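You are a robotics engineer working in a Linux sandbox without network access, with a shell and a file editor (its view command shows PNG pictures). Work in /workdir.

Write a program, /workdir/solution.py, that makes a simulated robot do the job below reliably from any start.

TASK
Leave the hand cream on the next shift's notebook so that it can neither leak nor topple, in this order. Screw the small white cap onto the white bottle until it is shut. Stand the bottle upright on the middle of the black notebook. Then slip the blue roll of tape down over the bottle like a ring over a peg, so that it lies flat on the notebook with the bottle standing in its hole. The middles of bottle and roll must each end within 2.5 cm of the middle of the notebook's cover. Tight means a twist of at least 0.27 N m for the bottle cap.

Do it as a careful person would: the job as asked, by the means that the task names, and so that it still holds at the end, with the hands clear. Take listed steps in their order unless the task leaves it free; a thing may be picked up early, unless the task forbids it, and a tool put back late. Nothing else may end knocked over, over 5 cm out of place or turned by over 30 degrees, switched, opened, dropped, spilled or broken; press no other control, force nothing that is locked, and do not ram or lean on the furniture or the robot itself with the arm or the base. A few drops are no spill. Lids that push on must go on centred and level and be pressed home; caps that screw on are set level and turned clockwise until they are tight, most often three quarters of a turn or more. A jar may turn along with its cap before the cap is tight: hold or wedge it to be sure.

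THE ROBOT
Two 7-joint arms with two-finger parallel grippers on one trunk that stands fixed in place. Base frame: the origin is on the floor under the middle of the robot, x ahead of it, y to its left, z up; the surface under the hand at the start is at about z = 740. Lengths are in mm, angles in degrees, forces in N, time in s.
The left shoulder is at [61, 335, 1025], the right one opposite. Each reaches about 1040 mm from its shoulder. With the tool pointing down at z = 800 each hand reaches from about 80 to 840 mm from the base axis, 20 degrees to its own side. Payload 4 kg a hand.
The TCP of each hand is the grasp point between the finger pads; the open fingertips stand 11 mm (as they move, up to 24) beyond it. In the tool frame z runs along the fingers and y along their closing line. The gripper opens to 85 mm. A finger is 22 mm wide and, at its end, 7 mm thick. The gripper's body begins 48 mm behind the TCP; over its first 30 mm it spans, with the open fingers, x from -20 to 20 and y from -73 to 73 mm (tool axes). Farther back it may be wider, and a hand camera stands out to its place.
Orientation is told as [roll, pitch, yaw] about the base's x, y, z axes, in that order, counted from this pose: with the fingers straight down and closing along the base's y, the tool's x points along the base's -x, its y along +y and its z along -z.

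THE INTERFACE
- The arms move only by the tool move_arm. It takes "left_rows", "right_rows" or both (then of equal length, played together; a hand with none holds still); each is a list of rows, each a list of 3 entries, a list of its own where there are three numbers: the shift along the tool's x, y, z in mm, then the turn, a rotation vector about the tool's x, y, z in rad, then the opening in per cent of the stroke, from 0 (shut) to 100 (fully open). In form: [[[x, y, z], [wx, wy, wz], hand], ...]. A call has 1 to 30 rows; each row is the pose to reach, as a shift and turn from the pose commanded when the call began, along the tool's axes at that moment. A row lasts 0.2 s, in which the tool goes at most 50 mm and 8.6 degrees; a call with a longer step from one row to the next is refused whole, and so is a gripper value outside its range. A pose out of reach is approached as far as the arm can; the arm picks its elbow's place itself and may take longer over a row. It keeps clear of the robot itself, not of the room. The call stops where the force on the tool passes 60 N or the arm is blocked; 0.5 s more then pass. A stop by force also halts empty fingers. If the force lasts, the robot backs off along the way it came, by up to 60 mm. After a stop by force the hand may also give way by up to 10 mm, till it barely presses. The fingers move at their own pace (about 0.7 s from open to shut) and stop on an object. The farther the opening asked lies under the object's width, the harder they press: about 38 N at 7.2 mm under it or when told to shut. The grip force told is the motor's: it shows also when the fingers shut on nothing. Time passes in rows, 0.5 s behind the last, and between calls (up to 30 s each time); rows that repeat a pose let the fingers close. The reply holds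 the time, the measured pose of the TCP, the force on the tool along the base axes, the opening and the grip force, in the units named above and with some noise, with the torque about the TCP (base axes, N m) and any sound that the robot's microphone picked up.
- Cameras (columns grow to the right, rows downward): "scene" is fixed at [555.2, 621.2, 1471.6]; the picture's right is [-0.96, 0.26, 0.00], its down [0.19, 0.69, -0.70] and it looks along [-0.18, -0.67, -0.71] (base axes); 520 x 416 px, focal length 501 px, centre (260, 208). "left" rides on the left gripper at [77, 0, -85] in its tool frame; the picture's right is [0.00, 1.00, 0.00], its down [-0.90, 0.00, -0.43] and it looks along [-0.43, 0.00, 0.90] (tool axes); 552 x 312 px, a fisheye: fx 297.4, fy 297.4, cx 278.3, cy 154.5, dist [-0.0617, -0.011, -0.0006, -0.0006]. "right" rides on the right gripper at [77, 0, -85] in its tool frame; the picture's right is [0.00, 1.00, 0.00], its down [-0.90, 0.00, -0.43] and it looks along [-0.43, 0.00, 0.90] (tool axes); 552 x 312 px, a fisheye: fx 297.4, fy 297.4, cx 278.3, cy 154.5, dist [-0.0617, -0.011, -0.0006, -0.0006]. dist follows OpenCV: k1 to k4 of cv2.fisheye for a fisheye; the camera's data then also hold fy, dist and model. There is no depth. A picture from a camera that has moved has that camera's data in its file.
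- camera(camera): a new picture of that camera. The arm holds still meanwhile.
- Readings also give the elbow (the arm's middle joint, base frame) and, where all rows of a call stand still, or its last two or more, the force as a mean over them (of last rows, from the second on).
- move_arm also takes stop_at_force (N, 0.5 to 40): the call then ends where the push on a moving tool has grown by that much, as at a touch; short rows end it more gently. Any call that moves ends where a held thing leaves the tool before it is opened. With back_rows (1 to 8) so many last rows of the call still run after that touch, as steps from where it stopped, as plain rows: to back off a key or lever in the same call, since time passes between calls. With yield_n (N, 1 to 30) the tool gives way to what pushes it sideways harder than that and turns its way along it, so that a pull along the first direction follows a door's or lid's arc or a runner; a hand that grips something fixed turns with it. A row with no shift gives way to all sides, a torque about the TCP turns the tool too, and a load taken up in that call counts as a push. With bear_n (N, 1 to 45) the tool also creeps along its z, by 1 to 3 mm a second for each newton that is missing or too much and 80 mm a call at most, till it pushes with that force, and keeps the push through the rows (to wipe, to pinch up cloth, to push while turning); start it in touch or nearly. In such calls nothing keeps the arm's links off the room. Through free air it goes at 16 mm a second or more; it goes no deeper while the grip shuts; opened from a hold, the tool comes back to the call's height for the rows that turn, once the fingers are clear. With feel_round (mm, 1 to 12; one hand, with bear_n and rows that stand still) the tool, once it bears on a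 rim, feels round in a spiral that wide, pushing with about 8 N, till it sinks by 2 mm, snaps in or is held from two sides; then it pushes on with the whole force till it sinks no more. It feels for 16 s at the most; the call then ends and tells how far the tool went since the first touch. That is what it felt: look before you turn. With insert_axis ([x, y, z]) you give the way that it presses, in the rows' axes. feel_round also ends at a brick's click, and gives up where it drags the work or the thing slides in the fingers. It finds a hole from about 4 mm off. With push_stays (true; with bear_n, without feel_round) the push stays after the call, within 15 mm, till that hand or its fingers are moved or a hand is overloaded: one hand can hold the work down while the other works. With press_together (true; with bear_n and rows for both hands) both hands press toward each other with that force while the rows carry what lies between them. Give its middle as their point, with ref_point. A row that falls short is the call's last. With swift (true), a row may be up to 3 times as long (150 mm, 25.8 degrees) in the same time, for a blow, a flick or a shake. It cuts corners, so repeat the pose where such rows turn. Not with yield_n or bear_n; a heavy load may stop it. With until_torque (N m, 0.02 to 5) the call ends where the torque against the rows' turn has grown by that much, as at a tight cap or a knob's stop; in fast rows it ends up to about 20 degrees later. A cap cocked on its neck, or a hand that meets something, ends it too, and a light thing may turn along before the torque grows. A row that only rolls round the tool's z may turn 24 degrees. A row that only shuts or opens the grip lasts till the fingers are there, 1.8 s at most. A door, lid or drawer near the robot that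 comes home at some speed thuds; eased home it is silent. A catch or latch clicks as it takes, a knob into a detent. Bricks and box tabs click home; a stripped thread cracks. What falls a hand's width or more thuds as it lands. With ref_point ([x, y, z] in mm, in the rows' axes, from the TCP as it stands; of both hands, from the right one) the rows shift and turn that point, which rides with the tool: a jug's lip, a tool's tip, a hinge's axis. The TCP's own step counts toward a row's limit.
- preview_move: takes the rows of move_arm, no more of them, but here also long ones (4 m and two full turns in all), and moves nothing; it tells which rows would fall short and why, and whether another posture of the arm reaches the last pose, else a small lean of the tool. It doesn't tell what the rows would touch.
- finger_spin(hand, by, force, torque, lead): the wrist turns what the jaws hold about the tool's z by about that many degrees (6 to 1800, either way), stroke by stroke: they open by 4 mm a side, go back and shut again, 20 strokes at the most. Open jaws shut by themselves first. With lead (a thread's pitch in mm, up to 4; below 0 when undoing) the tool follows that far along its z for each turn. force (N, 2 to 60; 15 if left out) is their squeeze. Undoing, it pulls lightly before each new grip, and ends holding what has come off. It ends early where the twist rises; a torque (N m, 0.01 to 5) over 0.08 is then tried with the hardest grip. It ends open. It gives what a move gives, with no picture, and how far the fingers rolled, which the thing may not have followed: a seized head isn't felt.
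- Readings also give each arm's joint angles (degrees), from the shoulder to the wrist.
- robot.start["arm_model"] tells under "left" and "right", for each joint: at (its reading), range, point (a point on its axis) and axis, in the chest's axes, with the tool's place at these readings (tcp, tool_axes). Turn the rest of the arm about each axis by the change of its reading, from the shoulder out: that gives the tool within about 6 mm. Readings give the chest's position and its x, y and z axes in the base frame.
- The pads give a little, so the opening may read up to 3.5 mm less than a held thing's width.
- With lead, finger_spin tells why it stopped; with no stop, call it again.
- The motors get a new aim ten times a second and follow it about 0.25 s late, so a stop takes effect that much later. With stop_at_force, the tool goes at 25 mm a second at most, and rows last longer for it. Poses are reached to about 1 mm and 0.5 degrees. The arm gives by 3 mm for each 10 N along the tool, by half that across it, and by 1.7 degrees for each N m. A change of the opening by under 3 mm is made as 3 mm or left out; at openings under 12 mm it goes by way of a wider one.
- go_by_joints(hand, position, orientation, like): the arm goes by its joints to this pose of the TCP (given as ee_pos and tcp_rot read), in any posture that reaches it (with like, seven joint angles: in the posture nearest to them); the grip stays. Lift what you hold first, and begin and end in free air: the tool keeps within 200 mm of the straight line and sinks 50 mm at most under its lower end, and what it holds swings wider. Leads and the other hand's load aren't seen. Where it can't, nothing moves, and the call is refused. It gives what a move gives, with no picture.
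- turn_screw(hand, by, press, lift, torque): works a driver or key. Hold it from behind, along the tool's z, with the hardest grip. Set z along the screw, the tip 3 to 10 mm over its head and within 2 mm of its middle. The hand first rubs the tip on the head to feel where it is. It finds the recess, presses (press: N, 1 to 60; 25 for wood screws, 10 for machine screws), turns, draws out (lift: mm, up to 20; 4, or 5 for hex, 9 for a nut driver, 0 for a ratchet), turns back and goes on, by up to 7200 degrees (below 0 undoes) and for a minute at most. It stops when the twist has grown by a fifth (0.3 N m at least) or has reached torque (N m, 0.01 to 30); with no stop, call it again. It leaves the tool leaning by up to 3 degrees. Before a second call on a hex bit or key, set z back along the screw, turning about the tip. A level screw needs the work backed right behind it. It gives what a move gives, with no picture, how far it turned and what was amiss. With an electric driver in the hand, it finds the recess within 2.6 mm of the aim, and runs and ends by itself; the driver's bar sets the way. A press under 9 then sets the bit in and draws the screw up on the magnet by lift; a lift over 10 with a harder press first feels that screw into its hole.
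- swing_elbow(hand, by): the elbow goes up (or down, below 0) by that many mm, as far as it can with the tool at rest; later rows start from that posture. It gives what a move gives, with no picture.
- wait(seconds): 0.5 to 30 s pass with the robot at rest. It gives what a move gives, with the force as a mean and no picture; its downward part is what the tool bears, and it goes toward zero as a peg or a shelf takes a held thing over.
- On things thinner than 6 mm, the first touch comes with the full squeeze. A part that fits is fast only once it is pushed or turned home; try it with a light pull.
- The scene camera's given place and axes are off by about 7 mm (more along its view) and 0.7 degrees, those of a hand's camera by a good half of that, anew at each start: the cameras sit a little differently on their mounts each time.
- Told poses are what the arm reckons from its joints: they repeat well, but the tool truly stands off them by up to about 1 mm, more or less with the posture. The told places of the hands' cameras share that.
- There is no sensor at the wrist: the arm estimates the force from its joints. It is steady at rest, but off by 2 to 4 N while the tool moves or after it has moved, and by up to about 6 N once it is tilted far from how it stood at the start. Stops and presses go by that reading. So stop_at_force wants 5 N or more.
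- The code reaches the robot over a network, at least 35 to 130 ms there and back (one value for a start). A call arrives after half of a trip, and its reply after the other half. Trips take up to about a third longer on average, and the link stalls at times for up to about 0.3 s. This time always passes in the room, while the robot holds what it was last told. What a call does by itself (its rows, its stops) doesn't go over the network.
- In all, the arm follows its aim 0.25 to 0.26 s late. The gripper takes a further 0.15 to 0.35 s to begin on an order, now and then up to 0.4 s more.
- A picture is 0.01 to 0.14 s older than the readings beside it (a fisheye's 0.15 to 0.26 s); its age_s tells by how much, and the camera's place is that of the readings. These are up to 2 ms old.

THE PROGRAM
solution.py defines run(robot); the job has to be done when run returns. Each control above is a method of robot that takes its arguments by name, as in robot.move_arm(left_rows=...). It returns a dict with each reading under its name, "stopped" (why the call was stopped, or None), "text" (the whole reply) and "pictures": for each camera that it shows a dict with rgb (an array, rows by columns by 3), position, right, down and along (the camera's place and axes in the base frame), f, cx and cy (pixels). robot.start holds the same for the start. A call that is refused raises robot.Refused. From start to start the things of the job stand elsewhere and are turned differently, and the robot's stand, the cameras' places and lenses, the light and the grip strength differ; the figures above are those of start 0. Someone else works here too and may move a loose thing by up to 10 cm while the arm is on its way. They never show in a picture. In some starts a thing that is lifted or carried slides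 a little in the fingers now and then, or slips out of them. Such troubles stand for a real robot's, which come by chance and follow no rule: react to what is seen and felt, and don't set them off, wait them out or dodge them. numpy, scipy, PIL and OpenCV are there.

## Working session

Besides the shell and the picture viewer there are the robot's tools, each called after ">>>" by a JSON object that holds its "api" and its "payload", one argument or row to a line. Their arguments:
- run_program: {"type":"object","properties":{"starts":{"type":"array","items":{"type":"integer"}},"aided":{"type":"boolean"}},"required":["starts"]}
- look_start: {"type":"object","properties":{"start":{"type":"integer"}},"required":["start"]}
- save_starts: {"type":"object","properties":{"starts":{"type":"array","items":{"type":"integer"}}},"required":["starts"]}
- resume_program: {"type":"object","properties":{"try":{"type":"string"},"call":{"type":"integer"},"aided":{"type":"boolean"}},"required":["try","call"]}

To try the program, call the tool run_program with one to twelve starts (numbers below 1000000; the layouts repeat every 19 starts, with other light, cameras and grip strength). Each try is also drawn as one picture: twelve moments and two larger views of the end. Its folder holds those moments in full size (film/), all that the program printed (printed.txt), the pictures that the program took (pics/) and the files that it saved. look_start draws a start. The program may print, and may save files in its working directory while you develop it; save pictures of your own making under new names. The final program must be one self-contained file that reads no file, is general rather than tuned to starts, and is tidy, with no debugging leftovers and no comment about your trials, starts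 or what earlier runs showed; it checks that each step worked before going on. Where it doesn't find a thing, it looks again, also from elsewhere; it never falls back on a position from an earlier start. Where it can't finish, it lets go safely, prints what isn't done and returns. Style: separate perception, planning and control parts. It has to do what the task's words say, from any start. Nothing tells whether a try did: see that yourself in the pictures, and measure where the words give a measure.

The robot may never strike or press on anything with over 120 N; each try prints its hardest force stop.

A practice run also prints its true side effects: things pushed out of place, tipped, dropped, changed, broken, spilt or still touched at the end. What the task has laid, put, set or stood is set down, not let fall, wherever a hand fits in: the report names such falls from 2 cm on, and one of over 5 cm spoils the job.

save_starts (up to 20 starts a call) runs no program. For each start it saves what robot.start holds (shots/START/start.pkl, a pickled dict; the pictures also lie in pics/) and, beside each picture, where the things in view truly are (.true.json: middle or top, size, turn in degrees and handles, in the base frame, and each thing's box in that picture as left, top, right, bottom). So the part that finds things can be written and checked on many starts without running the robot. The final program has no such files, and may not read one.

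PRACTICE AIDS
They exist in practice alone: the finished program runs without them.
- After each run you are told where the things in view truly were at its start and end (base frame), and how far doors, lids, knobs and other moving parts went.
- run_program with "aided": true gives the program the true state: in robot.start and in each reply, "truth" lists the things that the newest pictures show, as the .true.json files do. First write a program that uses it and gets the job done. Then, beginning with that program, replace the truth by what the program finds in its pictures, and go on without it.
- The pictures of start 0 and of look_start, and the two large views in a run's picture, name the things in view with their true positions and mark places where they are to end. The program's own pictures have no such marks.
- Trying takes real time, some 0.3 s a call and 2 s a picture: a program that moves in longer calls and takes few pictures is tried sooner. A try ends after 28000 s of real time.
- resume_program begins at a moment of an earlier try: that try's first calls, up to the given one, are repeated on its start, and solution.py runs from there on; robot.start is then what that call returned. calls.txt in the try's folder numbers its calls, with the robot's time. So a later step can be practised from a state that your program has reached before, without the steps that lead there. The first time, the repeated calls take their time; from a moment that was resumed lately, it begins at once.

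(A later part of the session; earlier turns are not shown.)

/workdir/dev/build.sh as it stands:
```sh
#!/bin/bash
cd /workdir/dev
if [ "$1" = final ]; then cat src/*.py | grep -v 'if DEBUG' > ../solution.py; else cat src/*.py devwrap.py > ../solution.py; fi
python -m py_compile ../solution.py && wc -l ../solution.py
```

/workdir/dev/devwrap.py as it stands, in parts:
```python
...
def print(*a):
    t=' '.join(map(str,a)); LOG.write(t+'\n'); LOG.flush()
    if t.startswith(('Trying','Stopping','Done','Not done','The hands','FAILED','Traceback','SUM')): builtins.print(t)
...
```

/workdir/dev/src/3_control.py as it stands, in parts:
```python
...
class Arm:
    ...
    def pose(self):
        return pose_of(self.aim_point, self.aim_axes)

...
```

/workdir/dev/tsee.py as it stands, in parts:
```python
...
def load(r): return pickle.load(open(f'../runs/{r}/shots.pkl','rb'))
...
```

```bash
cd /workdir/dev; ./build.sh
```

```text
1446 ../solution.py
```

>>> {"api": "run_program", "payload": {
  "starts": [19,21,22,23,24,26,27,28],
  "aided": true
}}

```text
start 19: the program ran to its end; ended at 296 s after 169 calls; force stops 0; side effects: none; picture: runs/008_start19/film.png
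truly, at the start (base frame, mm): hand cream bottle middle [334.0, 25.0, 781.0], turned 133.0 degrees; notebook middle [646.0, -131.0, 746.0], turned 56.0 degrees; masking tape middle [345.0, -479.0, 752.0], turned -162.0 degrees; bottle cap middle [510.0, 270.0, 747.0], turned 90.0 degrees
truly, at the end (base frame, mm): hand cream bottle middle [648.0, -128.0, 794.0], turned 86.0 degrees; notebook middle [646.0, -131.0, 746.0], turned 56.0 degrees; masking tape middle [655.0, -132.0, 765.0], turned -130.0 degrees; bottle cap middle [648.0, -128.0, 833.0], turned -152.0 degrees
Done: the cap is tight, the bottle stands 2 mm and the roll lies 10 mm from the notebook's middle.
SUM calls 169 pics 25 time 296.3 wall 778.0 mount [-0.5 -2.9  7.7  0.1 -0.1 -0.2]

start 21: the program ran to its end; ended at 302 s after 183 calls; force stops 0; side effects: none; picture: runs/008_start21/film.png
truly, at the start (base frame, mm): hand cream bottle middle [362.0, 358.0, 781.0], turned 48.0 degrees; notebook middle [645.0, 110.0, 746.0], turned 71.0 degrees; masking tape middle [403.0, -449.0, 752.0], turned -95.0 degrees; bottle cap middle [510.0, 320.0, 747.0], turned 90.0 degrees
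truly, at the end (base frame, mm): hand cream bottle middle [641.0, 109.0, 794.0], turned 8.0 degrees; notebook middle [645.0, 110.0, 746.0], turned 71.0 degrees; masking tape middle [648.0, 105.0, 765.0], turned -76.0 degrees; bottle cap middle [641.0, 109.0, 832.0], turned 175.0 degrees
Done: the cap is tight, the bottle stands 5 mm and the roll lies 7 mm from the notebook's middle.
SUM calls 183 pics 22 time 301.4 wall 770.0 mount [ 0.6  0.8 -7.  -0.  -0.  -0.5]

start 22: the program ran to its end; ended at 390 s after 234 calls; force stops 0; side effects: none; picture: runs/008_start22/film.png
truly, at the start (base frame, mm): hand cream bottle middle [462.0, 147.0, 781.0], turned -89.0 degrees; notebook middle [576.0, -96.0, 746.0], turned -122.0 degrees; masking tape middle [452.0, -526.0, 752.0], turned 156.0 degrees; bottle cap middle [510.0, 220.0, 747.0], turned 90.0 degrees
truly, at the end (base frame, mm): hand cream bottle middle [575.0, -96.0, 794.0], turned -122.0 degrees; notebook middle [577.0, -97.0, 746.0], turned -122.0 degrees; masking tape middle [579.0, -86.0, 765.0], turned -156.0 degrees; bottle cap middle [575.0, -96.0, 832.0], turned -173.0 degrees
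Trying again: the left hand was stopped in row 13 (left hand): the held thing left the tool; the commanded pose is now the measured one.
Trying again: the bottle does not stand on the middle of the notebook.
Done: the cap is tight, the bottle stands 2 mm and the roll lies 14 mm from the notebook's middle.
SUM calls 234 pics 37 time 389.9 wall 770.0 mount [ 2.9  0.2 -5.  -0.   0.1 -0. ]

start 23: the program ran to its end; ended at 270 s after 164 calls; force stops 0; side effects: none; picture: runs/008_start23/film.png
truly, at the start (base frame, mm): hand cream bottle middle [501.0, 98.0, 781.0], turned 55.0 degrees; notebook middle [682.0, 80.0, 746.0], turned 9.0 degrees; masking tape middle [522.0, -245.0, 752.0], turned 25.0 degrees; bottle cap middle [510.0, 270.0, 747.0], turned 90.0 degrees
truly, at the end (base frame, mm): hand cream bottle middle [684.0, 80.0, 794.0], turned 25.0 degrees; notebook middle [682.0, 80.0, 746.0], turned 8.0 degrees; masking tape middle [675.0, 76.0, 765.0], turned 23.0 degrees; bottle cap middle [684.0, 80.0, 833.0], turned -159.0 degrees
Done: the cap is tight, the bottle stands 1 mm and the roll lies 10 mm from the notebook's middle.
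SUM calls 164 pics 22 time 270.4 wall 770.0 mount [-1.1  1.2 -8.  -0.  -0.   0.6]

start 24: the program ran to its end; ended at 261 s after 151 calls; force stops 0; side effects: none; picture: runs/008_start24/film.png
truly, at the start (base frame, mm): hand cream bottle middle [594.0, 236.0, 781.0], turned -138.0 degrees; notebook middle [456.0, -220.0, 746.0], turned 8.0 degrees; masking tape middle [282.0, -300.0, 752.0], turned -6.0 degrees; bottle cap middle [510.0, 270.0, 747.0], turned 90.0 degrees
truly, at the end (base frame, mm): hand cream bottle middle [457.0, -217.0, 794.0], turned -107.0 degrees; notebook middle [456.0, -220.0, 746.0], turned 8.0 degrees; masking tape middle [465.0, -220.0, 765.0], turned -7.0 degrees; bottle cap middle [457.0, -217.0, 833.0], turned 173.0 degrees
Done: the cap is tight, the bottle stands 3 mm and the roll lies 7 mm from the notebook's middle.
SUM calls 151 pics 23 time 261.1 wall 774.0 mount [-0.2 -1.   0.   0.  -0.  -0.7]

start 26: the program ran to its end; ended at 393 s after 220 calls; force stops 0; side effects: none; picture: runs/008_start26/film.png
truly, at the start (base frame, mm): hand cream bottle middle [722.0, 257.0, 781.0], turned 110.0 degrees; notebook middle [541.0, -43.0, 746.0], turned -133.0 degrees; masking tape middle [701.0, -358.0, 752.0], turned 128.0 degrees; bottle cap middle [560.0, 320.0, 747.0], turned 90.0 degrees
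truly, at the end (base frame, mm): hand cream bottle middle [536.0, -42.0, 794.0], turned 148.0 degrees; notebook middle [541.0, -43.0, 746.0], turned -133.0 degrees; masking tape middle [548.0, -43.0, 765.0], turned 159.0 degrees; bottle cap middle [536.0, -42.0, 832.0], turned -152.0 degrees
Trying again: the bottle is not where it was.
Trying again: the right hand was stopped in row 14 (right hand): the held thing left the tool; the commanded pose is now the measured one.
Trying again: the right hand was stopped in row 6 (right hand): the held thing left the tool; the commanded pose is now the measured one.
Done: the cap is tight, the bottle stands 4 mm and the roll lies 8 mm from the notebook's middle.
SUM calls 220 pics 36 time 392.4 wall 822.0 mount [ 1.8  1.2  3.6 -0.   0.   0. ]

start 27: the program ran to its end; ended at 443 s after 291 calls; force stops 0; side effects: tape is still touched; picture: runs/008_start27/film.png
truly, at the start (base frame, mm): hand cream bottle middle [474.0, -51.0, 781.0], turned -3.0 degrees; notebook middle [677.0, 98.0, 746.0], turned 146.0 degrees; masking tape middle [245.0, -209.0, 752.0], turned -164.0 degrees; bottle cap middle [510.0, 270.0, 747.0], turned 90.0 degrees
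truly, at the end (base frame, mm): hand cream bottle middle [677.0, 100.0, 794.0], turned -33.0 degrees; notebook middle [677.0, 98.0, 746.0], turned 146.0 degrees; masking tape middle [187.0, -277.0, 752.0], turned -125.0 degrees; bottle cap middle [677.0, 100.0, 833.0], turned -162.0 degrees
Trying again: the roll has shifted in the fingers.
Trying again: the roll has shifted in the fingers.
Trying again: the roll has shifted in the fingers.
Trying again: the roll has shifted in the fingers.
Trying again: the roll has shifted in the fingers.
Trying again: the roll has shifted in the fingers.
Trying again: the roll has shifted in the fingers.
Trying again: the roll has shifted in the fingers.
Trying again: the roll has shifted in the fingers.
Trying again: the roll has shifted in the fingers.
Trying again: the roll has shifted in the fingers.
Trying again: the roll has shifted in the fingers.
Stopping: there were too many setbacks.
Not done: the roll does not lie round the bottle.
SUM calls 291 pics 52 time 442.8 wall 770.0 mount [ 0.7  3.4  2.2 -0.1  0.  -0.2]

start 28: the program ran to its end; ended at 343 s after 204 calls; force stops 0; side effects: cream tipped; tally book was pushed out of place; cream is still touched; picture: runs/008_start28/film.png
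truly, at the start (base frame, mm): hand cream bottle middle [459.0, 190.0, 781.0], turned 99.0 degrees; notebook middle [483.0, -123.0, 746.0], turned 132.0 degrees; masking tape middle [643.0, -383.0, 752.0], turned -43.0 degrees; bottle cap middle [510.0, 270.0, 747.0], turned 90.0 degrees
truly, at the end (base frame, mm): hand cream bottle middle [175.0, -93.0, 751.0], turned 1.0 degrees; notebook middle [502.0, -178.0, 746.0], turned 120.0 degrees; masking tape middle [643.0, -383.0, 752.0], turned -43.0 degrees; bottle cap middle [175.0, -131.0, 751.0], turned -1.0 degrees
Trying again: the left hand was stopped (left hand): the held thing left the tool; the commanded pose is now the measured one.
Trying again: the left hand was stopped in row 13 (left hand): the held thing left the tool; the commanded pose is now the measured one.
Trying again: the bottle has slipped out of the fingers.
Stopping: the bottle could not be found.
Not done: the bottle does not stand on the middle of the notebook; the roll does not lie round the bottle.
SUM calls 204 pics 38 time 342.7 wall 758.0 mount [ -4.6   6.5 -10.1  -0.1  -0.1  -0.3]
```

```bash
cd /workdir/dev; cat > lg.sh <<'EOF'
#!/bin/bash
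# lg.sh run from to [width]
awk -v a=$2 -v b=$3 '/^[0-9]+ /{n=$1} n>=a&&n<=b' ../runs/$1/log.txt | sed -E "s/ q \[[^]]*\]//; s/\[\"(left|right) joints allow[^\"]*\",? ?//; s/; the commanded pose.*//; s/(shut_bottle|stand_bottle|ring_bottle)>//; s/try_travel>//; s/\.0([],])/\1/g; s/, /,/g" | grep -v 'travel go [lr].*[0-9] *$' | cut -c1-${4:-170}
EOF
chmod +x lg.sh; grep -n -B7 -A4 'Trying' ../runs/008_start28/log.txt | sed -E "s/ q \[[^]]*\]//; s/; the commanded pose.*//; s/(shut_bottle|stand_bottle|ring_bottle)>//; s/\.0([],])/\1/g; s/, /,/g" | cut -c1-190
```

```text
60-45 fetch_cap mo l 89.9 [511.1,270.3,788.2] [-0.1,0.1,-120.1] F [0.4,-1.4,0.5] gap 52.4  
61-46 fetch_cap mo l 91.8 [511.1,270,766.3] [-0.1,0.1,-120.1] F [1.7,0.1,1.7] gap 52.4  
62-47 fetch_cap>grip mo l 93.2 [511.1,270,766.2] [-0.1,0.1,-120.1] F [1.7,0.1,1.7] gap 29.2  
63-      T cap [511,270,857] tilt 0 yaw 89.0
64-48 seat_cap>carry mo l 96.4 [511.1,270.5,876.2] [-0.1,0.1,-120.1] F [1.1,-0.7,-3] gap 29.2  
65-      T cap [508,260,747] tilt 0 yaw 93.0
66-49 seat_cap>carry>travel go l 98.0 [504.4,256.8,875.6] [0,-0.1,-113.2] F [1.1,-1.5,1.1] gap 0.0 stopped (left hand): the held thing left the tool
67:Trying again: the left hand was stopped (left hand): the held thing left the tool
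68-50 let_go>release mo l 99.2 [504.5,257.1,875.5] [0,0,-113.2] F [1,-1.1,0.2] gap 24.8  
69-51 let_go>release mo l 100.2 [504.2,257.5,900.2] [0,0,-113.2] F [0.3,1.3,-1.3] gap 24.8  
70-52 let_go>release mo l 101.7 [504.4,257.5,900.6] [0,0,-113.2] F [0.4,1.2,-1.4] gap 85.2  
71-53 let_go>release mo r 103.1 [459.9,182.4,790.7] [-0.5,68,-90.4] F [1.6,0.7,0] gap 62.4  
--
103-79 PIC 21 left fetch_cap>measure>look>view
104-    note cap [508.9 260.2 740. ] err [0.9 0.2]
105-80 fetch_cap mo l 143.9 [508.5,260.2,788.2] [-0.2,-0.1,-119.9] F [1.7,-0.5,1.6] gap 52.0  
106-81 fetch_cap mo l 145.9 [508.6,260.6,765.9] [-0.2,-0.1,-119.9] F [0,0.1,2] gap 52.0  
107-82 fetch_cap>grip mo l 147.6 [508.6,260.5,766.2] [0,-0.1,-119.9] F [0.5,0.1,0.1] gap 29.2  
108-      T cap [519,275,748] tilt 4 yaw 86.0
109-83 seat_cap>carry mo l 150.6 [509.2,260.1,876.5] [0,-0.1,-119.8] F [1.3,-0.8,-2.9] gap 0.0 stopped in row 13 (left hand): the held thing left the tool
110:Trying again: the left hand was stopped in row 13 (left hand): the held thing left the tool
111-      T cap [518,273,747] tilt 0 yaw 86.0
112-84 let_go>release mo l 151.9 [509.1,260.2,876.5] [0,-0.1,-119.9] F [1.3,-0.8,-2.8] gap 24.8  
113-85 let_go>release mo l 152.9 [509.5,260.5,899.7] [0,-0.1,-119.8] F [0.2,-1.2,-1.3] gap 24.8  
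114-86 let_go>release mo l 154.7 [509.3,260.2,899.5] [0,-0.1,-119.8] F [0.1,-1.1,0.5] gap 85.2  
--
218-      T bottle [466,191,812] tilt 0 yaw 99.0
219-      T cap [467,191,851] tilt 0 yaw -130.0
220-183 carry_bottle>carry mo r 302.2 [465.1,182.7,821.7] [-0.4,68,-90.5] F [1.9,0.4,-2.1] gap 37.2  
221-      T bottle [490,-85,784] tilt 22 yaw 115.0
222-      T notebook [502,-178,746] tilt 0 yaw 120.0
223-      T cap [490,-100,819] tilt 22 yaw -118.0
224-184 carry_bottle>carry mo r 307.0 [489.2,-121.8,822.6] [-0.3,68.5,-90.5] F [0.3,1.3,1.8] gap 29.2  
225:Trying again: the bottle has slipped out of the fingers.
226-      T bottle [452,-98,768] tilt 77 yaw -175.0
227-      T cap [452,-135,776] tilt 77 yaw -7.0
228-185 let_go>release mo r 308.1 [488.6,-122.6,821.6] [0.5,67.8,-89.7] F [0.9,-0.2,-1] gap 54.4  
229-      T bottle [242,-94,759] tilt 90 yaw -179.0
```

View /workdir/runs/008_start28/film.png

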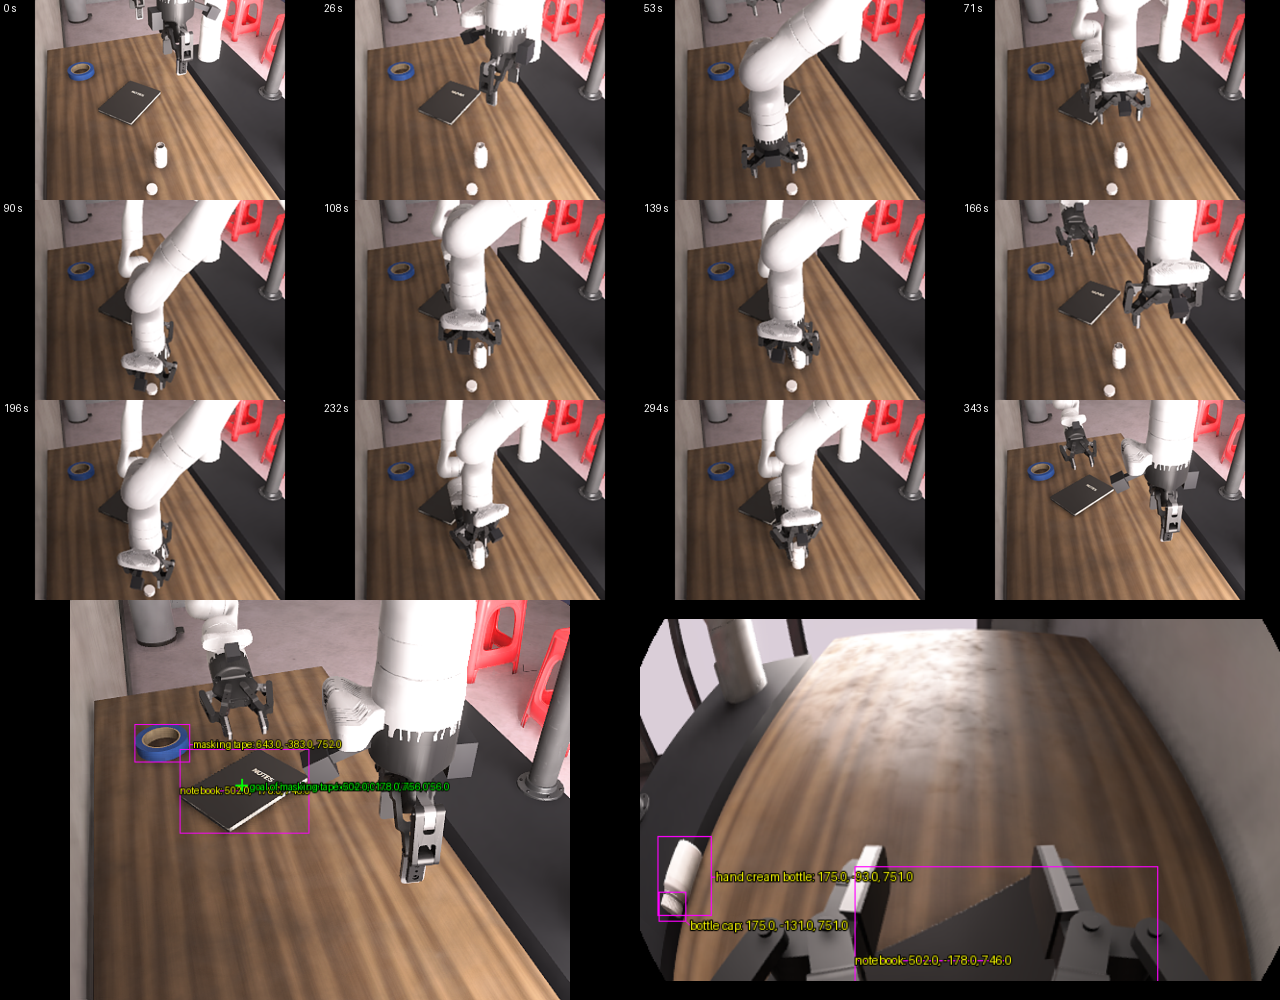

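```bash
cd /workdir/dev; f(){ sed -E "s/ q \[[^]]*\]//; s/; the commanded pose.*//; s/(shut_bottle|stand_bottle|ring_bottle)>//; s/\.0([],])/\1/g; s/, /,/g; s/try_travel>travel/tr/" | cut -c1-170; }; echo == 26; grep -B6 -A3 'Trying' ../runs/008_start26/log.txt | f; echo == 22;  grep -B7 -A1 'Trying' ../runs/008_start22/log.txt | f; echo == 27; grep -m2 -B9 -A4 'Trying' ../runs/008_start27/log.txt | f
```

```text
== 26
153 carry mo r 281.3 [492.7,-63.9,889.5] [-0.4,44.9,-75.4] F [-0.5,-1.7,1.6] gap 21.3  
154 PIC 19 right roll_in_hand>view
track roll [-1.4 -1.9  0. ] 0.95
      T roll [533,-47,874] tilt 0 yaw 171.0
155 ring_bottle mo r 282.5 [491.6,-63.8,889.1] [-0.3,44.9,-75.4] F [-0.9,-1.9,1.1] gap 21.3  
156 PIC 20 left confirm>view
Trying again: the bottle is not where it was.
      T roll [697,-357,875] tilt 1 yaw 126.0
157 let_go>carry mo r 287.5 [655.8,-339.8,889] [0.3,44.9,-119.9] F [-0.7,0.5,-0.6] gap 21.3  
      T roll [698,-358,764] tilt 1 yaw 126.0
--
      T roll [694,-356,753] tilt 0 yaw 124.0
175 fetch_roll>grip mo r 321.2 [652.4,-338.8,767.5] [-0.1,44.9,-120] F [-1.2,0,1.4] gap 21.3  
176 PIC 24 right fetch_roll>roll_in_hand>view
track roll [-2.9  0.2  0. ] 0.95
      T roll [696,-356,753] tilt 1 yaw 124.0
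177 carry mo r 324.5 [652.7,-339.1,889.9] [0.1,44.9,-119.9] F [1.1,0.7,-0.6] gap 0.0 stopped in row 14 (right hand): the held thing left the tool
Trying again: the right hand was stopped in row 14 (right hand): the held thing left the tool
178 let_go>release mo r 325.9 [652.8,-338.9,890] [0.1,44.9,-119.9] F [0.9,0.7,-0.5] gap 24.7  
179 let_go>release mo r 326.9 [652.4,-338.7,899.8] [0.1,44.9,-119.9] F [-0.2,1.5,0.2] gap 24.7  
180 search>tr go r 329.1 [481.6,-350.3,999.9] [0.1,34.9,-90] F [0.2,-1.4,-0.1] gap 24.7  
--
      T roll [692,-356,753] tilt 0 yaw 122.0
190 fetch_roll>grip mo r 342.3 [650.6,-337.9,767.9] [-0.3,45.2,-120.3] F [0.8,0.5,2.5] gap 20.9  
191 PIC 28 right fetch_roll>roll_in_hand>view
track roll [-3.   0.1  0. ] 0.97
      T roll [695,-353,752] tilt 0 yaw 128.0
192 carry mo r 344.1 [650.4,-337.7,819.5] [0,45.2,-120.1] F [-0.6,0.4,0.3] gap 0.0 stopped in row 6 (right hand): the held thing left the tool
Trying again: the right hand was stopped in row 6 (right hand): the held thing left the tool
193 let_go>release mo r 345.3 [650.1,-337.8,819.6] [-0.1,45.1,-120.2] F [-0.8,0.5,0.4] gap 24.7  
194 let_go>release mo r 346.3 [650.1,-339.9,821.7] [-0.1,45.1,-120.2] F [-1.5,0.5,1] gap 24.7  
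195 let_go>release mo r 348.1 [648.9,-339.8,900.2] [-0.1,45.1,-120.2] F [-0.6,0.1,0.9] gap 24.7  
== 22
43 fetch_cap mo l 88.6 [509.2,221.6,801.1] [-0.1,-0.1,-119.9] F [-0.8,-0.8,-0.9] gap 52.5  
44 PIC 13 left fetch_cap>measure>look>view
    note cap [508.9 220.3 740. ] err [-1.1  0.3]
45 fetch_cap mo l 90.0 [508.6,220.2,787.6] [-0.1,-0.1,-119.9] F [-0.5,0.3,-0.6] gap 52.5  
46 fetch_cap mo l 92.0 [509,220.3,766.8] [-0.1,-0.1,-119.9] F [-0.7,0.8,-1.1] gap 52.5  
47 fetch_cap>grip mo l 93.9 [509,220.3,766.8] [-0.1,-0.1,-119.9] F [-0.8,0.8,-1.1] gap 29.1  
48 seat_cap>carry mo l 96.8 [509,220.2,877.2] [0,-0.1,-119.9] F [-0.3,0.2,-1.3] gap 0.0 stopped in row 13 (left hand): the held thing left the tool
Trying again: the left hand was stopped in row 13 (left hand): the held thing left the tool
49 let_go>release mo l 98.2 [509.1,220.2,877] [0,-0.1,-119.9] F [0,0.1,-1.4] gap 24.9  
--
203 release mo r 347.0 [624.3,-145.8,900.3] [0.3,45.1,-89.8] F [-1.3,-1.7,0.7] gap 28.5  
204 withdraw><genexpr>>tr go r 349.1 [429.9,-350.5,1000.3] [0.1,35.2,-90] F [-0.8,-1.7,1] gap 28.5  
205 inspect>watch><genexpr>>tr go l 351.0 [582.4,-63.7,974.7] [-0.1,0.2,-100] F [-0.7,1,-1.1] gap 85.2  
206 PIC 30 left inspect>look>view
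    note notebook [576.2 -94.1 740. ] err [-0.8  2.9]
    note bottle [568.6 -80.8 753. ] err [-0.4  3.2]
    note roll [579.  -82.2 753. ] err [-0.   3.8]
Trying again: the bottle does not stand on the middle of the notebook.
207 hold_bottle>withdraw><genexpr>>tr go r 352.4 [430,-350.6,1000.3] [0,35.2,-89.9] F [-1.2,-1.7,0.6] gap 28.5  
== 27
140 fetch_roll mo r 235.4 [310.7,-242,816.7] [0.1,45.1,-60.1] F [0.7,1.6,1.4] gap 45.6  
141 PIC 17 right fetch_roll>measure>look>view
    note roll [ 238.8 -212.7  740. ] err [-6.2 -3.7]
142 fetch_roll mo r 236.7 [298.7,-227.8,802.9] [0.1,45.1,-60.1] F [0.6,-0.3,1.1] gap 45.6  
143 fetch_roll mo r 239.9 [281.9,-196.7,767.3] [0.1,45.1,-60.1] F [-0.1,-1.1,2.3] gap 45.6  
      T roll [240,-214,753] tilt 0 yaw -161.0
144 fetch_roll>grip mo r 241.2 [281.5,-196.9,767.6] [0.2,45.1,-60] F [-0.5,-0.5,3] gap 20.8  
145 PIC 18 right fetch_roll>roll_in_hand>view
track roll [-9.7 -7.5  0. ] 0.44
Trying again: the roll has shifted in the fingers.
146 let_go>release mo r 242.5 [281.5,-196.9,767.6] [0.2,45.1,-60] F [-0.4,-0.8,2.2] gap 28.0  
147 let_go>release mo r 245.3 [308.8,-244.2,821.8] [0.3,45.1,-60] F [-0.1,1.3,1] gap 28.0  
148 let_go>release mo r 247.0 [308.9,-244.5,900.5] [0.3,45.1,-60] F [0.8,1.3,-0.5] gap 28.0  
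149 watch><genexpr>>tr go l 248.2 [642.5,194.9,990.8] [-0.1,-15.2,-70.2] F [3.5,0.8,0.5] gap 85.1  
--
153 fetch_roll mo r 252.8 [305.4,-247.5,816.4] [0.2,45.2,-60] F [1.3,0.6,1.3] gap 44.8  
154 PIC 20 right fetch_roll>measure>look>view
    note roll [ 233.5 -217.6  740. ] err [-6.5 -3.6]
155 fetch_roll mo r 254.2 [293.8,-233,803] [0.2,45.1,-60] F [1.1,0.3,1.7] gap 44.8  
156 fetch_roll mo r 257.4 [276.5,-202,767.4] [0.2,45.1,-60] F [1.1,-0.4,1.5] gap 44.8  
      T roll [235,-219,753] tilt 0 yaw -159.0
157 fetch_roll>grip mo r 259.2 [276.5,-202,767.6] [0.4,45.2,-59.9] F [1.3,0.1,2.1] gap 21.1  
158 PIC 21 right fetch_roll>roll_in_hand>view
track roll [-9.6 -6.7  0. ] 0.43
Trying again: the roll has shifted in the fingers.
159 let_go>release mo r 260.5 [276.5,-202,767.6] [-0.2,44.8,-60.2] F [0.6,-0.8,0.8] gap 28.0  
160 let_go>release mo r 263.3 [303,-248.9,822.2] [-0.1,44.8,-60.2] F [0.8,0.6,0.8] gap 28.0  
161 let_go>release mo r 265.1 [303.4,-249.1,900.1] [-0.1,44.8,-60.2] F [0.9,0.3,1.2] gap 28.0  
162 watch><genexpr>>tr go l 266.1 [642.3,194.7,990.7] [-0.1,-15.2,-70.2] F [2.9,0.5,1.3] gap 85.1  
```

```bash
cd /workdir/dev; ./lg.sh 008_start22 192 203 150 | grep -v 'T cap'; cat > ttwist.py <<'EOF'
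import pickle,sys,glob,numpy as np
from scipy.spatial.transform import Rotation as R
for d in sys.argv[1:]:
    C=[c for c in pickle.load(open(f'../runs/{d}/calls.pkl','rb')) if 'screw_cap' in c['where']]
    out=[]; r0=None
    for c in C[-34:]:
        r=c['read']; rot=R.from_euler('xyz',r['right_tcp_rot'],degrees=True); r0=r0 or rot
        dz=np.degrees((rot*r0.inv()).as_rotvec()[2])
        tag='w' if c['name']=='wait' else f"\n  y{r['left_tcp_rot'][2]:.1f} g{r['left_finger_gap']:.0f} F{np.round(r['right_wrist_force'],0).astype(int).tolist()} d{dz:.2f}"
        out.append(f"{tag} {-r['right_moment'][2]:.2f}/{r['left_moment'][2]:.2f}")
    print(d,' '.join(out))
EOF
python ttwist.py 008_start19 008_start21; for d in ../runs/008_*; do echo $(basename $d) $(grep '^twist' $d/log.txt | tail -7 | awk '{printf "%s:%s ",$2,$3}'); done
```

```text
192 PIC 27 right fetch_roll>roll_in_hand>view
track roll [-2.3 -1.6  0. ] 0.97
      T roll [450,-528,874] tilt 0 yaw 159.0
193 carry mo r 325.1 [477.7,-563.6,888.8] [0,45.2,-134.9] F [-1.1,-2.8,-2.4] gap 21.3  
      T roll [579,-85,874] tilt 1 yaw -156.0
194 carry mo r 331.7 [623.9,-91.2,888.7] [-0.1,44.8,-90.1] F [-0.8,-2.9,0.3] gap 21.3  
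195 carry mo r 332.5 [623.9,-91.1,889.5] [-0.1,44.9,-90.1] F [-0.7,-2.8,0.2] gap 21.3  
196 PIC 28 right roll_in_hand>view
track roll [-0.5 -2.   0. ] 0.99
197 ring_bottle mo r 333.7 [623.8,-92.3,889.4] [-0.1,44.9,-90.2] F [-0.6,-2.6,0.1] gap 21.3  
198 PIC 29 left confirm>view
      T roll [579,-86,775] tilt 1 yaw -156.0
199 set_down mo r 338.8 [624,-91.8,790.4] [-0.2,44.9,-90.2] F [-1,-3.2,1.8] gap 21.3  
      T roll [579,-86,766] tilt 0 yaw -156.0
200 set_down mo r 341.2 [624.3,-91.7,781.2] [0.3,45.1,-89.8] F [-1.9,-1.7,2] gap 21.3 stopped in row 9 (right hand): the force on the tool changed by 
    note roll [572.1 -83.2 753. ] err [-6.9  2.8]
      T bottle [569,-84,794] tilt 0 yaw -123.0
201 release mo r 342.4 [624.3,-91.7,781.2] [0.3,45.1,-89.8] F [-1.7,-1.9,1.9] gap 28.5  
202 release mo r 345.2 [624.3,-146.3,835.1] [0.4,45.1,-89.8] F [-2.2,-3.1,0.5] gap 28.5  
203 release mo r 347.0 [624.3,-145.8,900.3] [0.3,45.1,-89.8] F [-1.3,-1.7,0.7] gap 28.5  
008_start19 
  y-85.1 g39 F[0, -2, 0] d0.00 -0.40/0.04 
  y-85.1 g29 F[2, -2, 0] d-0.10 -0.41/0.06 w -0.40/0.05 w -0.40/0.05 w -0.40/0.07 
  y-100.0 g29 F[3, -2, 0] d-0.03 -0.53/0.07 
  y-114.9 g29 F[3, -2, 0] d-0.04 -0.53/-0.03 
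  y-129.8 g29 F[2, -2, 0] d-0.03 -0.52/-0.08 
  y-144.8 g29 F[3, -2, 0] d-0.06 -0.33/0.07 
  y-144.8 g38 F[1, -1, 0] d0.09 -0.48/0.03 
  y-84.8 g38 F[1, -1, 0] d0.09 -0.47/0.13 
  y-84.8 g29 F[2, -1, 0] d-0.01 -0.46/0.10 w -0.46/0.09 w -0.46/0.07 w -0.48/0.07 
  y-99.7 g29 F[2, 0, 0] d-0.52 -0.19/0.39 w -0.20/0.40 w -0.21/0.39 w -0.20/0.38 
  y-104.6 g29 F[2, 0, 0] d-0.21 -0.04/0.35 w -0.03/0.33 w -0.05/0.31 w -0.03/0.32 
  y-109.5 g29 F[2, 0, 0] d-0.13 -0.04/0.37 w -0.04/0.38 w -0.05/0.36 w -0.05/0.36 
  y-114.4 g29 F[2, 0, 1] d-0.23 0.01/0.44 w -0.00/0.44 w -0.02/0.44 w -0.03/0.42 
  y-115.0 g54 F[0, 0, 0] d0.39 -0.41/0.07 
  y-114.9 g54 F[0, 0, 1] d0.39 -0.42/0.02 
  y-114.9 g85 F[0, 0, 1] d0.49 -0.41/0.02
008_start21 w 0.08/0.46 w 0.07/0.45 w 0.07/0.45 
  y-104.2 g29 F[0, -1, 2] d-0.19 0.18/0.48 w 0.18/0.48 w 0.15/0.47 w 0.15/0.46 
  y-109.1 g29 F[0, -1, 2] d-0.29 0.21/0.64 w 0.18/0.62 w 0.18/0.63 w 0.18/0.61 
  y-114.0 g29 F[-1, -2, 2] d-0.37 0.20/0.66 w 0.20/0.64 w 0.19/0.64 w 0.18/0.63 
  y-119.1 g29 F[-2, -1, 1] d-0.37 0.27/0.56 w 0.29/0.55 w 0.27/0.53 w 0.29/0.54 
  y-124.6 g29 F[-1, 1, 0] d-0.16 0.19/0.51 w 0.19/0.51 w 0.19/0.51 w 0.18/0.51 
  y-129.6 g29 F[-2, 2, 0] d0.14 0.18/0.38 w 0.19/0.37 w 0.18/0.36 w 0.17/0.37 
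  y-134.0 g29 F[-2, 2, 0] d-0.46 0.37/0.80 w 0.35/0.79 w 0.34/0.79 w 0.33/0.78 
  y-135.0 g54 F[0, -1, 1] d0.40 -0.09/0.23 
  y-135.0 g54 F[0, -1, 1] d0.39 -0.10/-0.08 
  y-135.0 g85 F[0, -1, 1] d0.39 -0.07/-0.08
008_start19 210.0:-0.13 225.0:-0.12 240.0:0.07 255.0:0.27 260.0:0.43 265.0:0.42 270.0:0.46
008_start21 260.0:0.33 265.0:0.35 270.0:0.36 275.0:0.45 280.0:0.35 285.0:0.34 290.0:0.51
008_start22 270.0:0.2 275.0:0.31 280.0:0.3 285.0:0.16 290.0:0.11 305.0:0.17 320.0:0.61
008_start23 185.0:-0.1 200.0:-0.01 215.0:-0.01 230.0:-0.07 245.0:0.06 260.0:0.39 265.0:0.51
008_start24 195.0:0.01 210.0:0.05 225.0:0.05 240.0:-0.05 255.0:0.25 260.0:0.34 265.0:0.52
008_start26 225.0:0.03 240.0:-0.01 255.0:0.27 260.0:0.32 265.0:0.32 270.0:0.38 275.0:0.48
008_start27 210.0:0.01 225.0:0.01 240.0:-0.13 255.0:0.21 260.0:0.31 265.0:0.4 270.0:0.49
008_start28 195.0:0.01 210.0:-0.01 225.0:-0.03 240.0:-0.06 255.0:0.29 260.0:0.39 265.0:0.45
```

```bash
cd /workdir/dev; wc -l src/*.py; cat src/0_head.py; cat build.sh; cat devwrap.py
```

```text
  141 src/0_head.py
  285 src/1_see.py
  391 src/2_plan.py
  158 src/3_control.py
  425 src/4_job.py
 1400 total
"""Cap the hand cream, stand it on the notebook and slip the roll of tape over it.

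The right hand holds the bottle from the side while the left hand screws the cap on
from above.  The right hand then stands the bottle on the notebook and lays the roll,
which it holds by its wall, around it.  Things are found with the hands' cameras.

Lengths are in mm, angles in degrees, forces in N and torques in N m; places are in
the base frame.
"""
import math
from dataclasses import dataclass, field, replace
from itertools import islice

import cv2
import numpy as np
from scipy.ndimage import map_coordinates
from scipy.optimize import least_squares
from scipy.spatial.transform import Rotation

# ----------------------------------------------------------------------------------
# The things, and geometry shared by all parts
# ----------------------------------------------------------------------------------

TABLE_Z = 740.0
SEARCH_X, SEARCH_Y = (120.0, 960.0), (-760.0, 760.0)
CAP_RADIUS, CAP_HEIGHT = 15.0, 14.0
BOTTLE_RADIUS, BODY_HEIGHT = 19.0, 62.0
NECK_RADIUS, MOUTH_RADIUS, NECK_HEIGHT, CAPPED_HEIGHT = 12.5, 10.7, 83.0, 86.7
ROLL_RADIUS, HOLE_RADIUS, ROLL_HEIGHT = 56.0, 38.0, 25.0
BOOK_SIZE, BOOK_HEIGHT = np.array([155.0, 210.0]), 13.0
BOTTLE_TOLERANCE, ROLL_TOLERANCE = 14.0, 21.0   # from the notebook's middle, as measured

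UP = np.array([0.0, 0.0, 1.0])
FINGERS_DOWN = np.diag([-1.0, 1.0, -1.0])


class Unfinished(Exception):
    """The job cannot be taken any further."""


class Setback(Exception):
    """A step went wrong in a way that is worth another look and another attempt."""


class NoWay(Setback):
    """A hand cannot get to a pose; it has not moved."""


def heading(azimuth):
    return np.array([math.cos(math.radians(azimuth)), math.sin(math.radians(azimuth)), 0.0])


def at_height(point, z):
    return np.array([point[0], point[1], z], float)


def distance(a, b):
    """How far apart two points are, seen from above."""
    return math.hypot(a[0] - b[0], a[1] - b[1])


def tool_axes(roll_pitch_yaw):
    return Rotation.from_euler("xyz", roll_pitch_yaw, degrees=True).as_matrix() @ FINGERS_DOWN


def fingertip_reach(gap):
    """How far the fingertips stand beyond the TCP at this opening."""
    return float(np.interp(gap, [18, 30, 40, 60, 85], [24.5, 23.7, 22.8, 19.3, 11.2]))


@dataclass(frozen=True)
class Pose:
    """A tool pose with level jaws.

    The fingers point toward `azimuth`, `dip` below the horizontal, with the camera on
    top; when they point straight down the camera is on the side of `azimuth`.
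    """
    point: np.ndarray
    azimuth: float
    dip: float = 90.0

    @property
    def axes(self):
        return tool_axes([0.0, 90.0 - self.dip, self.azimuth - 180.0])

    def shifted(self, shift):
        return replace(self, point=self.point + shift)

    def at_height(self, z):
        return replace(self, point=at_height(self.point, z))

    def drawn_back(self, length):
        return self.shifted(-length * self.axes[:, 2])

    def turned(self, angle):
        return replace(self, azimuth=self.azimuth + angle)

    def toward(self, other, share):
        turn = (other.azimuth - self.azimuth + 180.0) % 360.0 - 180.0
        return Pose(self.point + share * (other.point - self.point),
                    self.azimuth + share * turn, self.dip + share * (other.dip - self.dip))


@dataclass
class Scene:
    """What is known of the table; `places` holds the middle of each thing's foot."""
    near_edge: float = SEARCH_X[0]
    wall: float = SEARCH_X[1]
    places: dict = field(default_factory=dict)
    book_turn: float = 0.0
    cap_on: bool = False
    cap_tight: bool = False

    def note(self, name, foot, turn=0.0):
        self.places[name] = foot
        if name == "notebook":
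            self.book_turn = turn

    def beyond_book(self, points):
        """How far each point lies outside the notebook's outline, seen from above."""
        if "notebook" not in self.places:
            return np.full(points.shape[:-1], math.inf)
        sides = np.array([heading(self.book_turn)[:2], heading(self.book_turn + 90.0)[:2]])
        over = np.abs((points[..., :2] - self.places["notebook"][:2]) @ sides.T) - BOOK_SIZE / 2
        return np.linalg.norm(np.maximum(over, 0.0), axis=-1) + np.minimum(over.max(axis=-1), 0.0)

    def surface(self, points):
        """The height of the table or the notebook under each point."""
        return TABLE_Z + BOOK_HEIGHT * (self.beyond_book(points) <= 0.0)

    def apart(self, one, other):
        if one not in self.places or other not in self.places:
            return math.inf
        return distance(self.places[one], self.places[other])

    def bottle_placed(self):
        return self.apart("bottle", "notebook") <= BOTTLE_TOLERANCE

    def roll_placed(self):
        return (self.apart("roll", "notebook") <= ROLL_TOLERANCE
                and self.apart("roll", "bottle") <= HOLE_RADIUS - BOTTLE_RADIUS + 4.0)
#!/bin/bash
cd /workdir/dev
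if [ "$1" = final ]; then cat src/*.py | grep -v 'if DEBUG' > ../solution.py; else cat src/*.py devwrap.py > ../solution.py; fi
python -m py_compile ../solution.py && wc -l ../solution.py


# ================= development wrapper (not part of the final program) =================
import pickle, traceback, builtins, inspect as _insp
DEBUG=True
np.set_printoptions(precision=1,suppress=True,linewidth=200)
NAMES={'hand cream bottle':'bottle','bottle cap':'cap','masking tape':'roll','notebook':'notebook'}
LOG=open('log.txt','w'); CALLS=[]; SHOTS=[]; KNOWN={}
def print(*a):
    t=' '.join(map(str,a)); LOG.write(t+'\n'); LOG.flush()
    if t.startswith(('Trying','Stopping','Done','Not done','The hands','FAILED','Traceback','SUM')): builtins.print(t)
def where(): return '>'.join(f.function for f in _insp.stack(0)[::-1] if f.frame.f_locals.get('self').__class__ is Job and f.function!='work')
_call=Rig.call
def call(self,name,**a):
    w=where()
    try: r=_call(self,name,**a)
    except Setback as e: print('  REFUSED',w,name,e); raise
    rd={k:v for k,v in self.readings.items() if k.startswith(('left_','right_','time'))}
    CALLS.append(dict(name=name,where=w,args={k:v for k,v in a.items()},read=rd,stopped=r.get('stopped')))
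    for t in r.get('truth') or []:
        n=NAMES[t['name']]; o=KNOWN.get(n); KNOWN[n]=t
        if o and (np.abs(np.array(o['centre'])-t['centre']).max()>1.5 or abs(o['tilt']-t['tilt'])>1): print('      T',n,t['centre'],'tilt',t['tilt'],'yaw',t['yaw'])
    if name=='camera':
        SHOTS.append(dict(tag=w,n=len(CALLS),hand=a['camera'],pic=dict(r['pictures'][a['camera']]),truth=dict(KNOWN),read=rd,mount=JOB.mounts.get(a['camera'],np.zeros(6)),scene=pickle.loads(pickle.dumps(JOB.scene.__dict__))))
        print(len(CALLS),'PIC',len(SHOTS)-1,a['camera'],w)
    elif name!='wait':
        h='left' if ('left_rows' in a or a.get('hand')=='left') else 'right'
        extra=[l for l in r['text'].split('\n') if not l.startswith(('left_','right_','chest','time','left joints','right joints','stopped'))]
        print(len(CALLS),w,name[:2],h[0],r.get('time'),r.get(h+'_ee_pos'),r.get(h+'_tcp_rot'),'F',r.get(h+'_wrist_force'),'gap',r.get(h+'_finger_gap'),'q',[round(v) for v in r.get(h+'_joint angles')],r['stopped'] or '',extra or '')
    return r
Rig.call=call
_note=Scene.note
def note(self,name,foot,turn=0.0):
    _note(self,name,foot,turn); print('    note',name,foot,*(['err',foot[:2]-KNOWN[name]['centre'][:2]] if name in KNOWN else []))
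Scene.note=note
_init=Job.__init__
def init(self,robot):
    global JOB; JOB=self; _init(self,robot)
Job.__init__=init
_run=run
def run(robot):
    for t in robot.start.get('truth') or []: KNOWN[NAMES[t['name']]]=t
    try: _run(robot)
    except Exception: print('FAILED',traceback.format_exc())
    print('SUM calls',len(CALLS),'pics',len(SHOTS),'time',JOB.rig.readings['time'],'wall',JOB.scene.wall,'mount',JOB.mounts.get('left'))
    pickle.dump(SHOTS,open('shots.pkl','wb')); pickle.dump(CALLS,open('calls.pkl','wb'))
```

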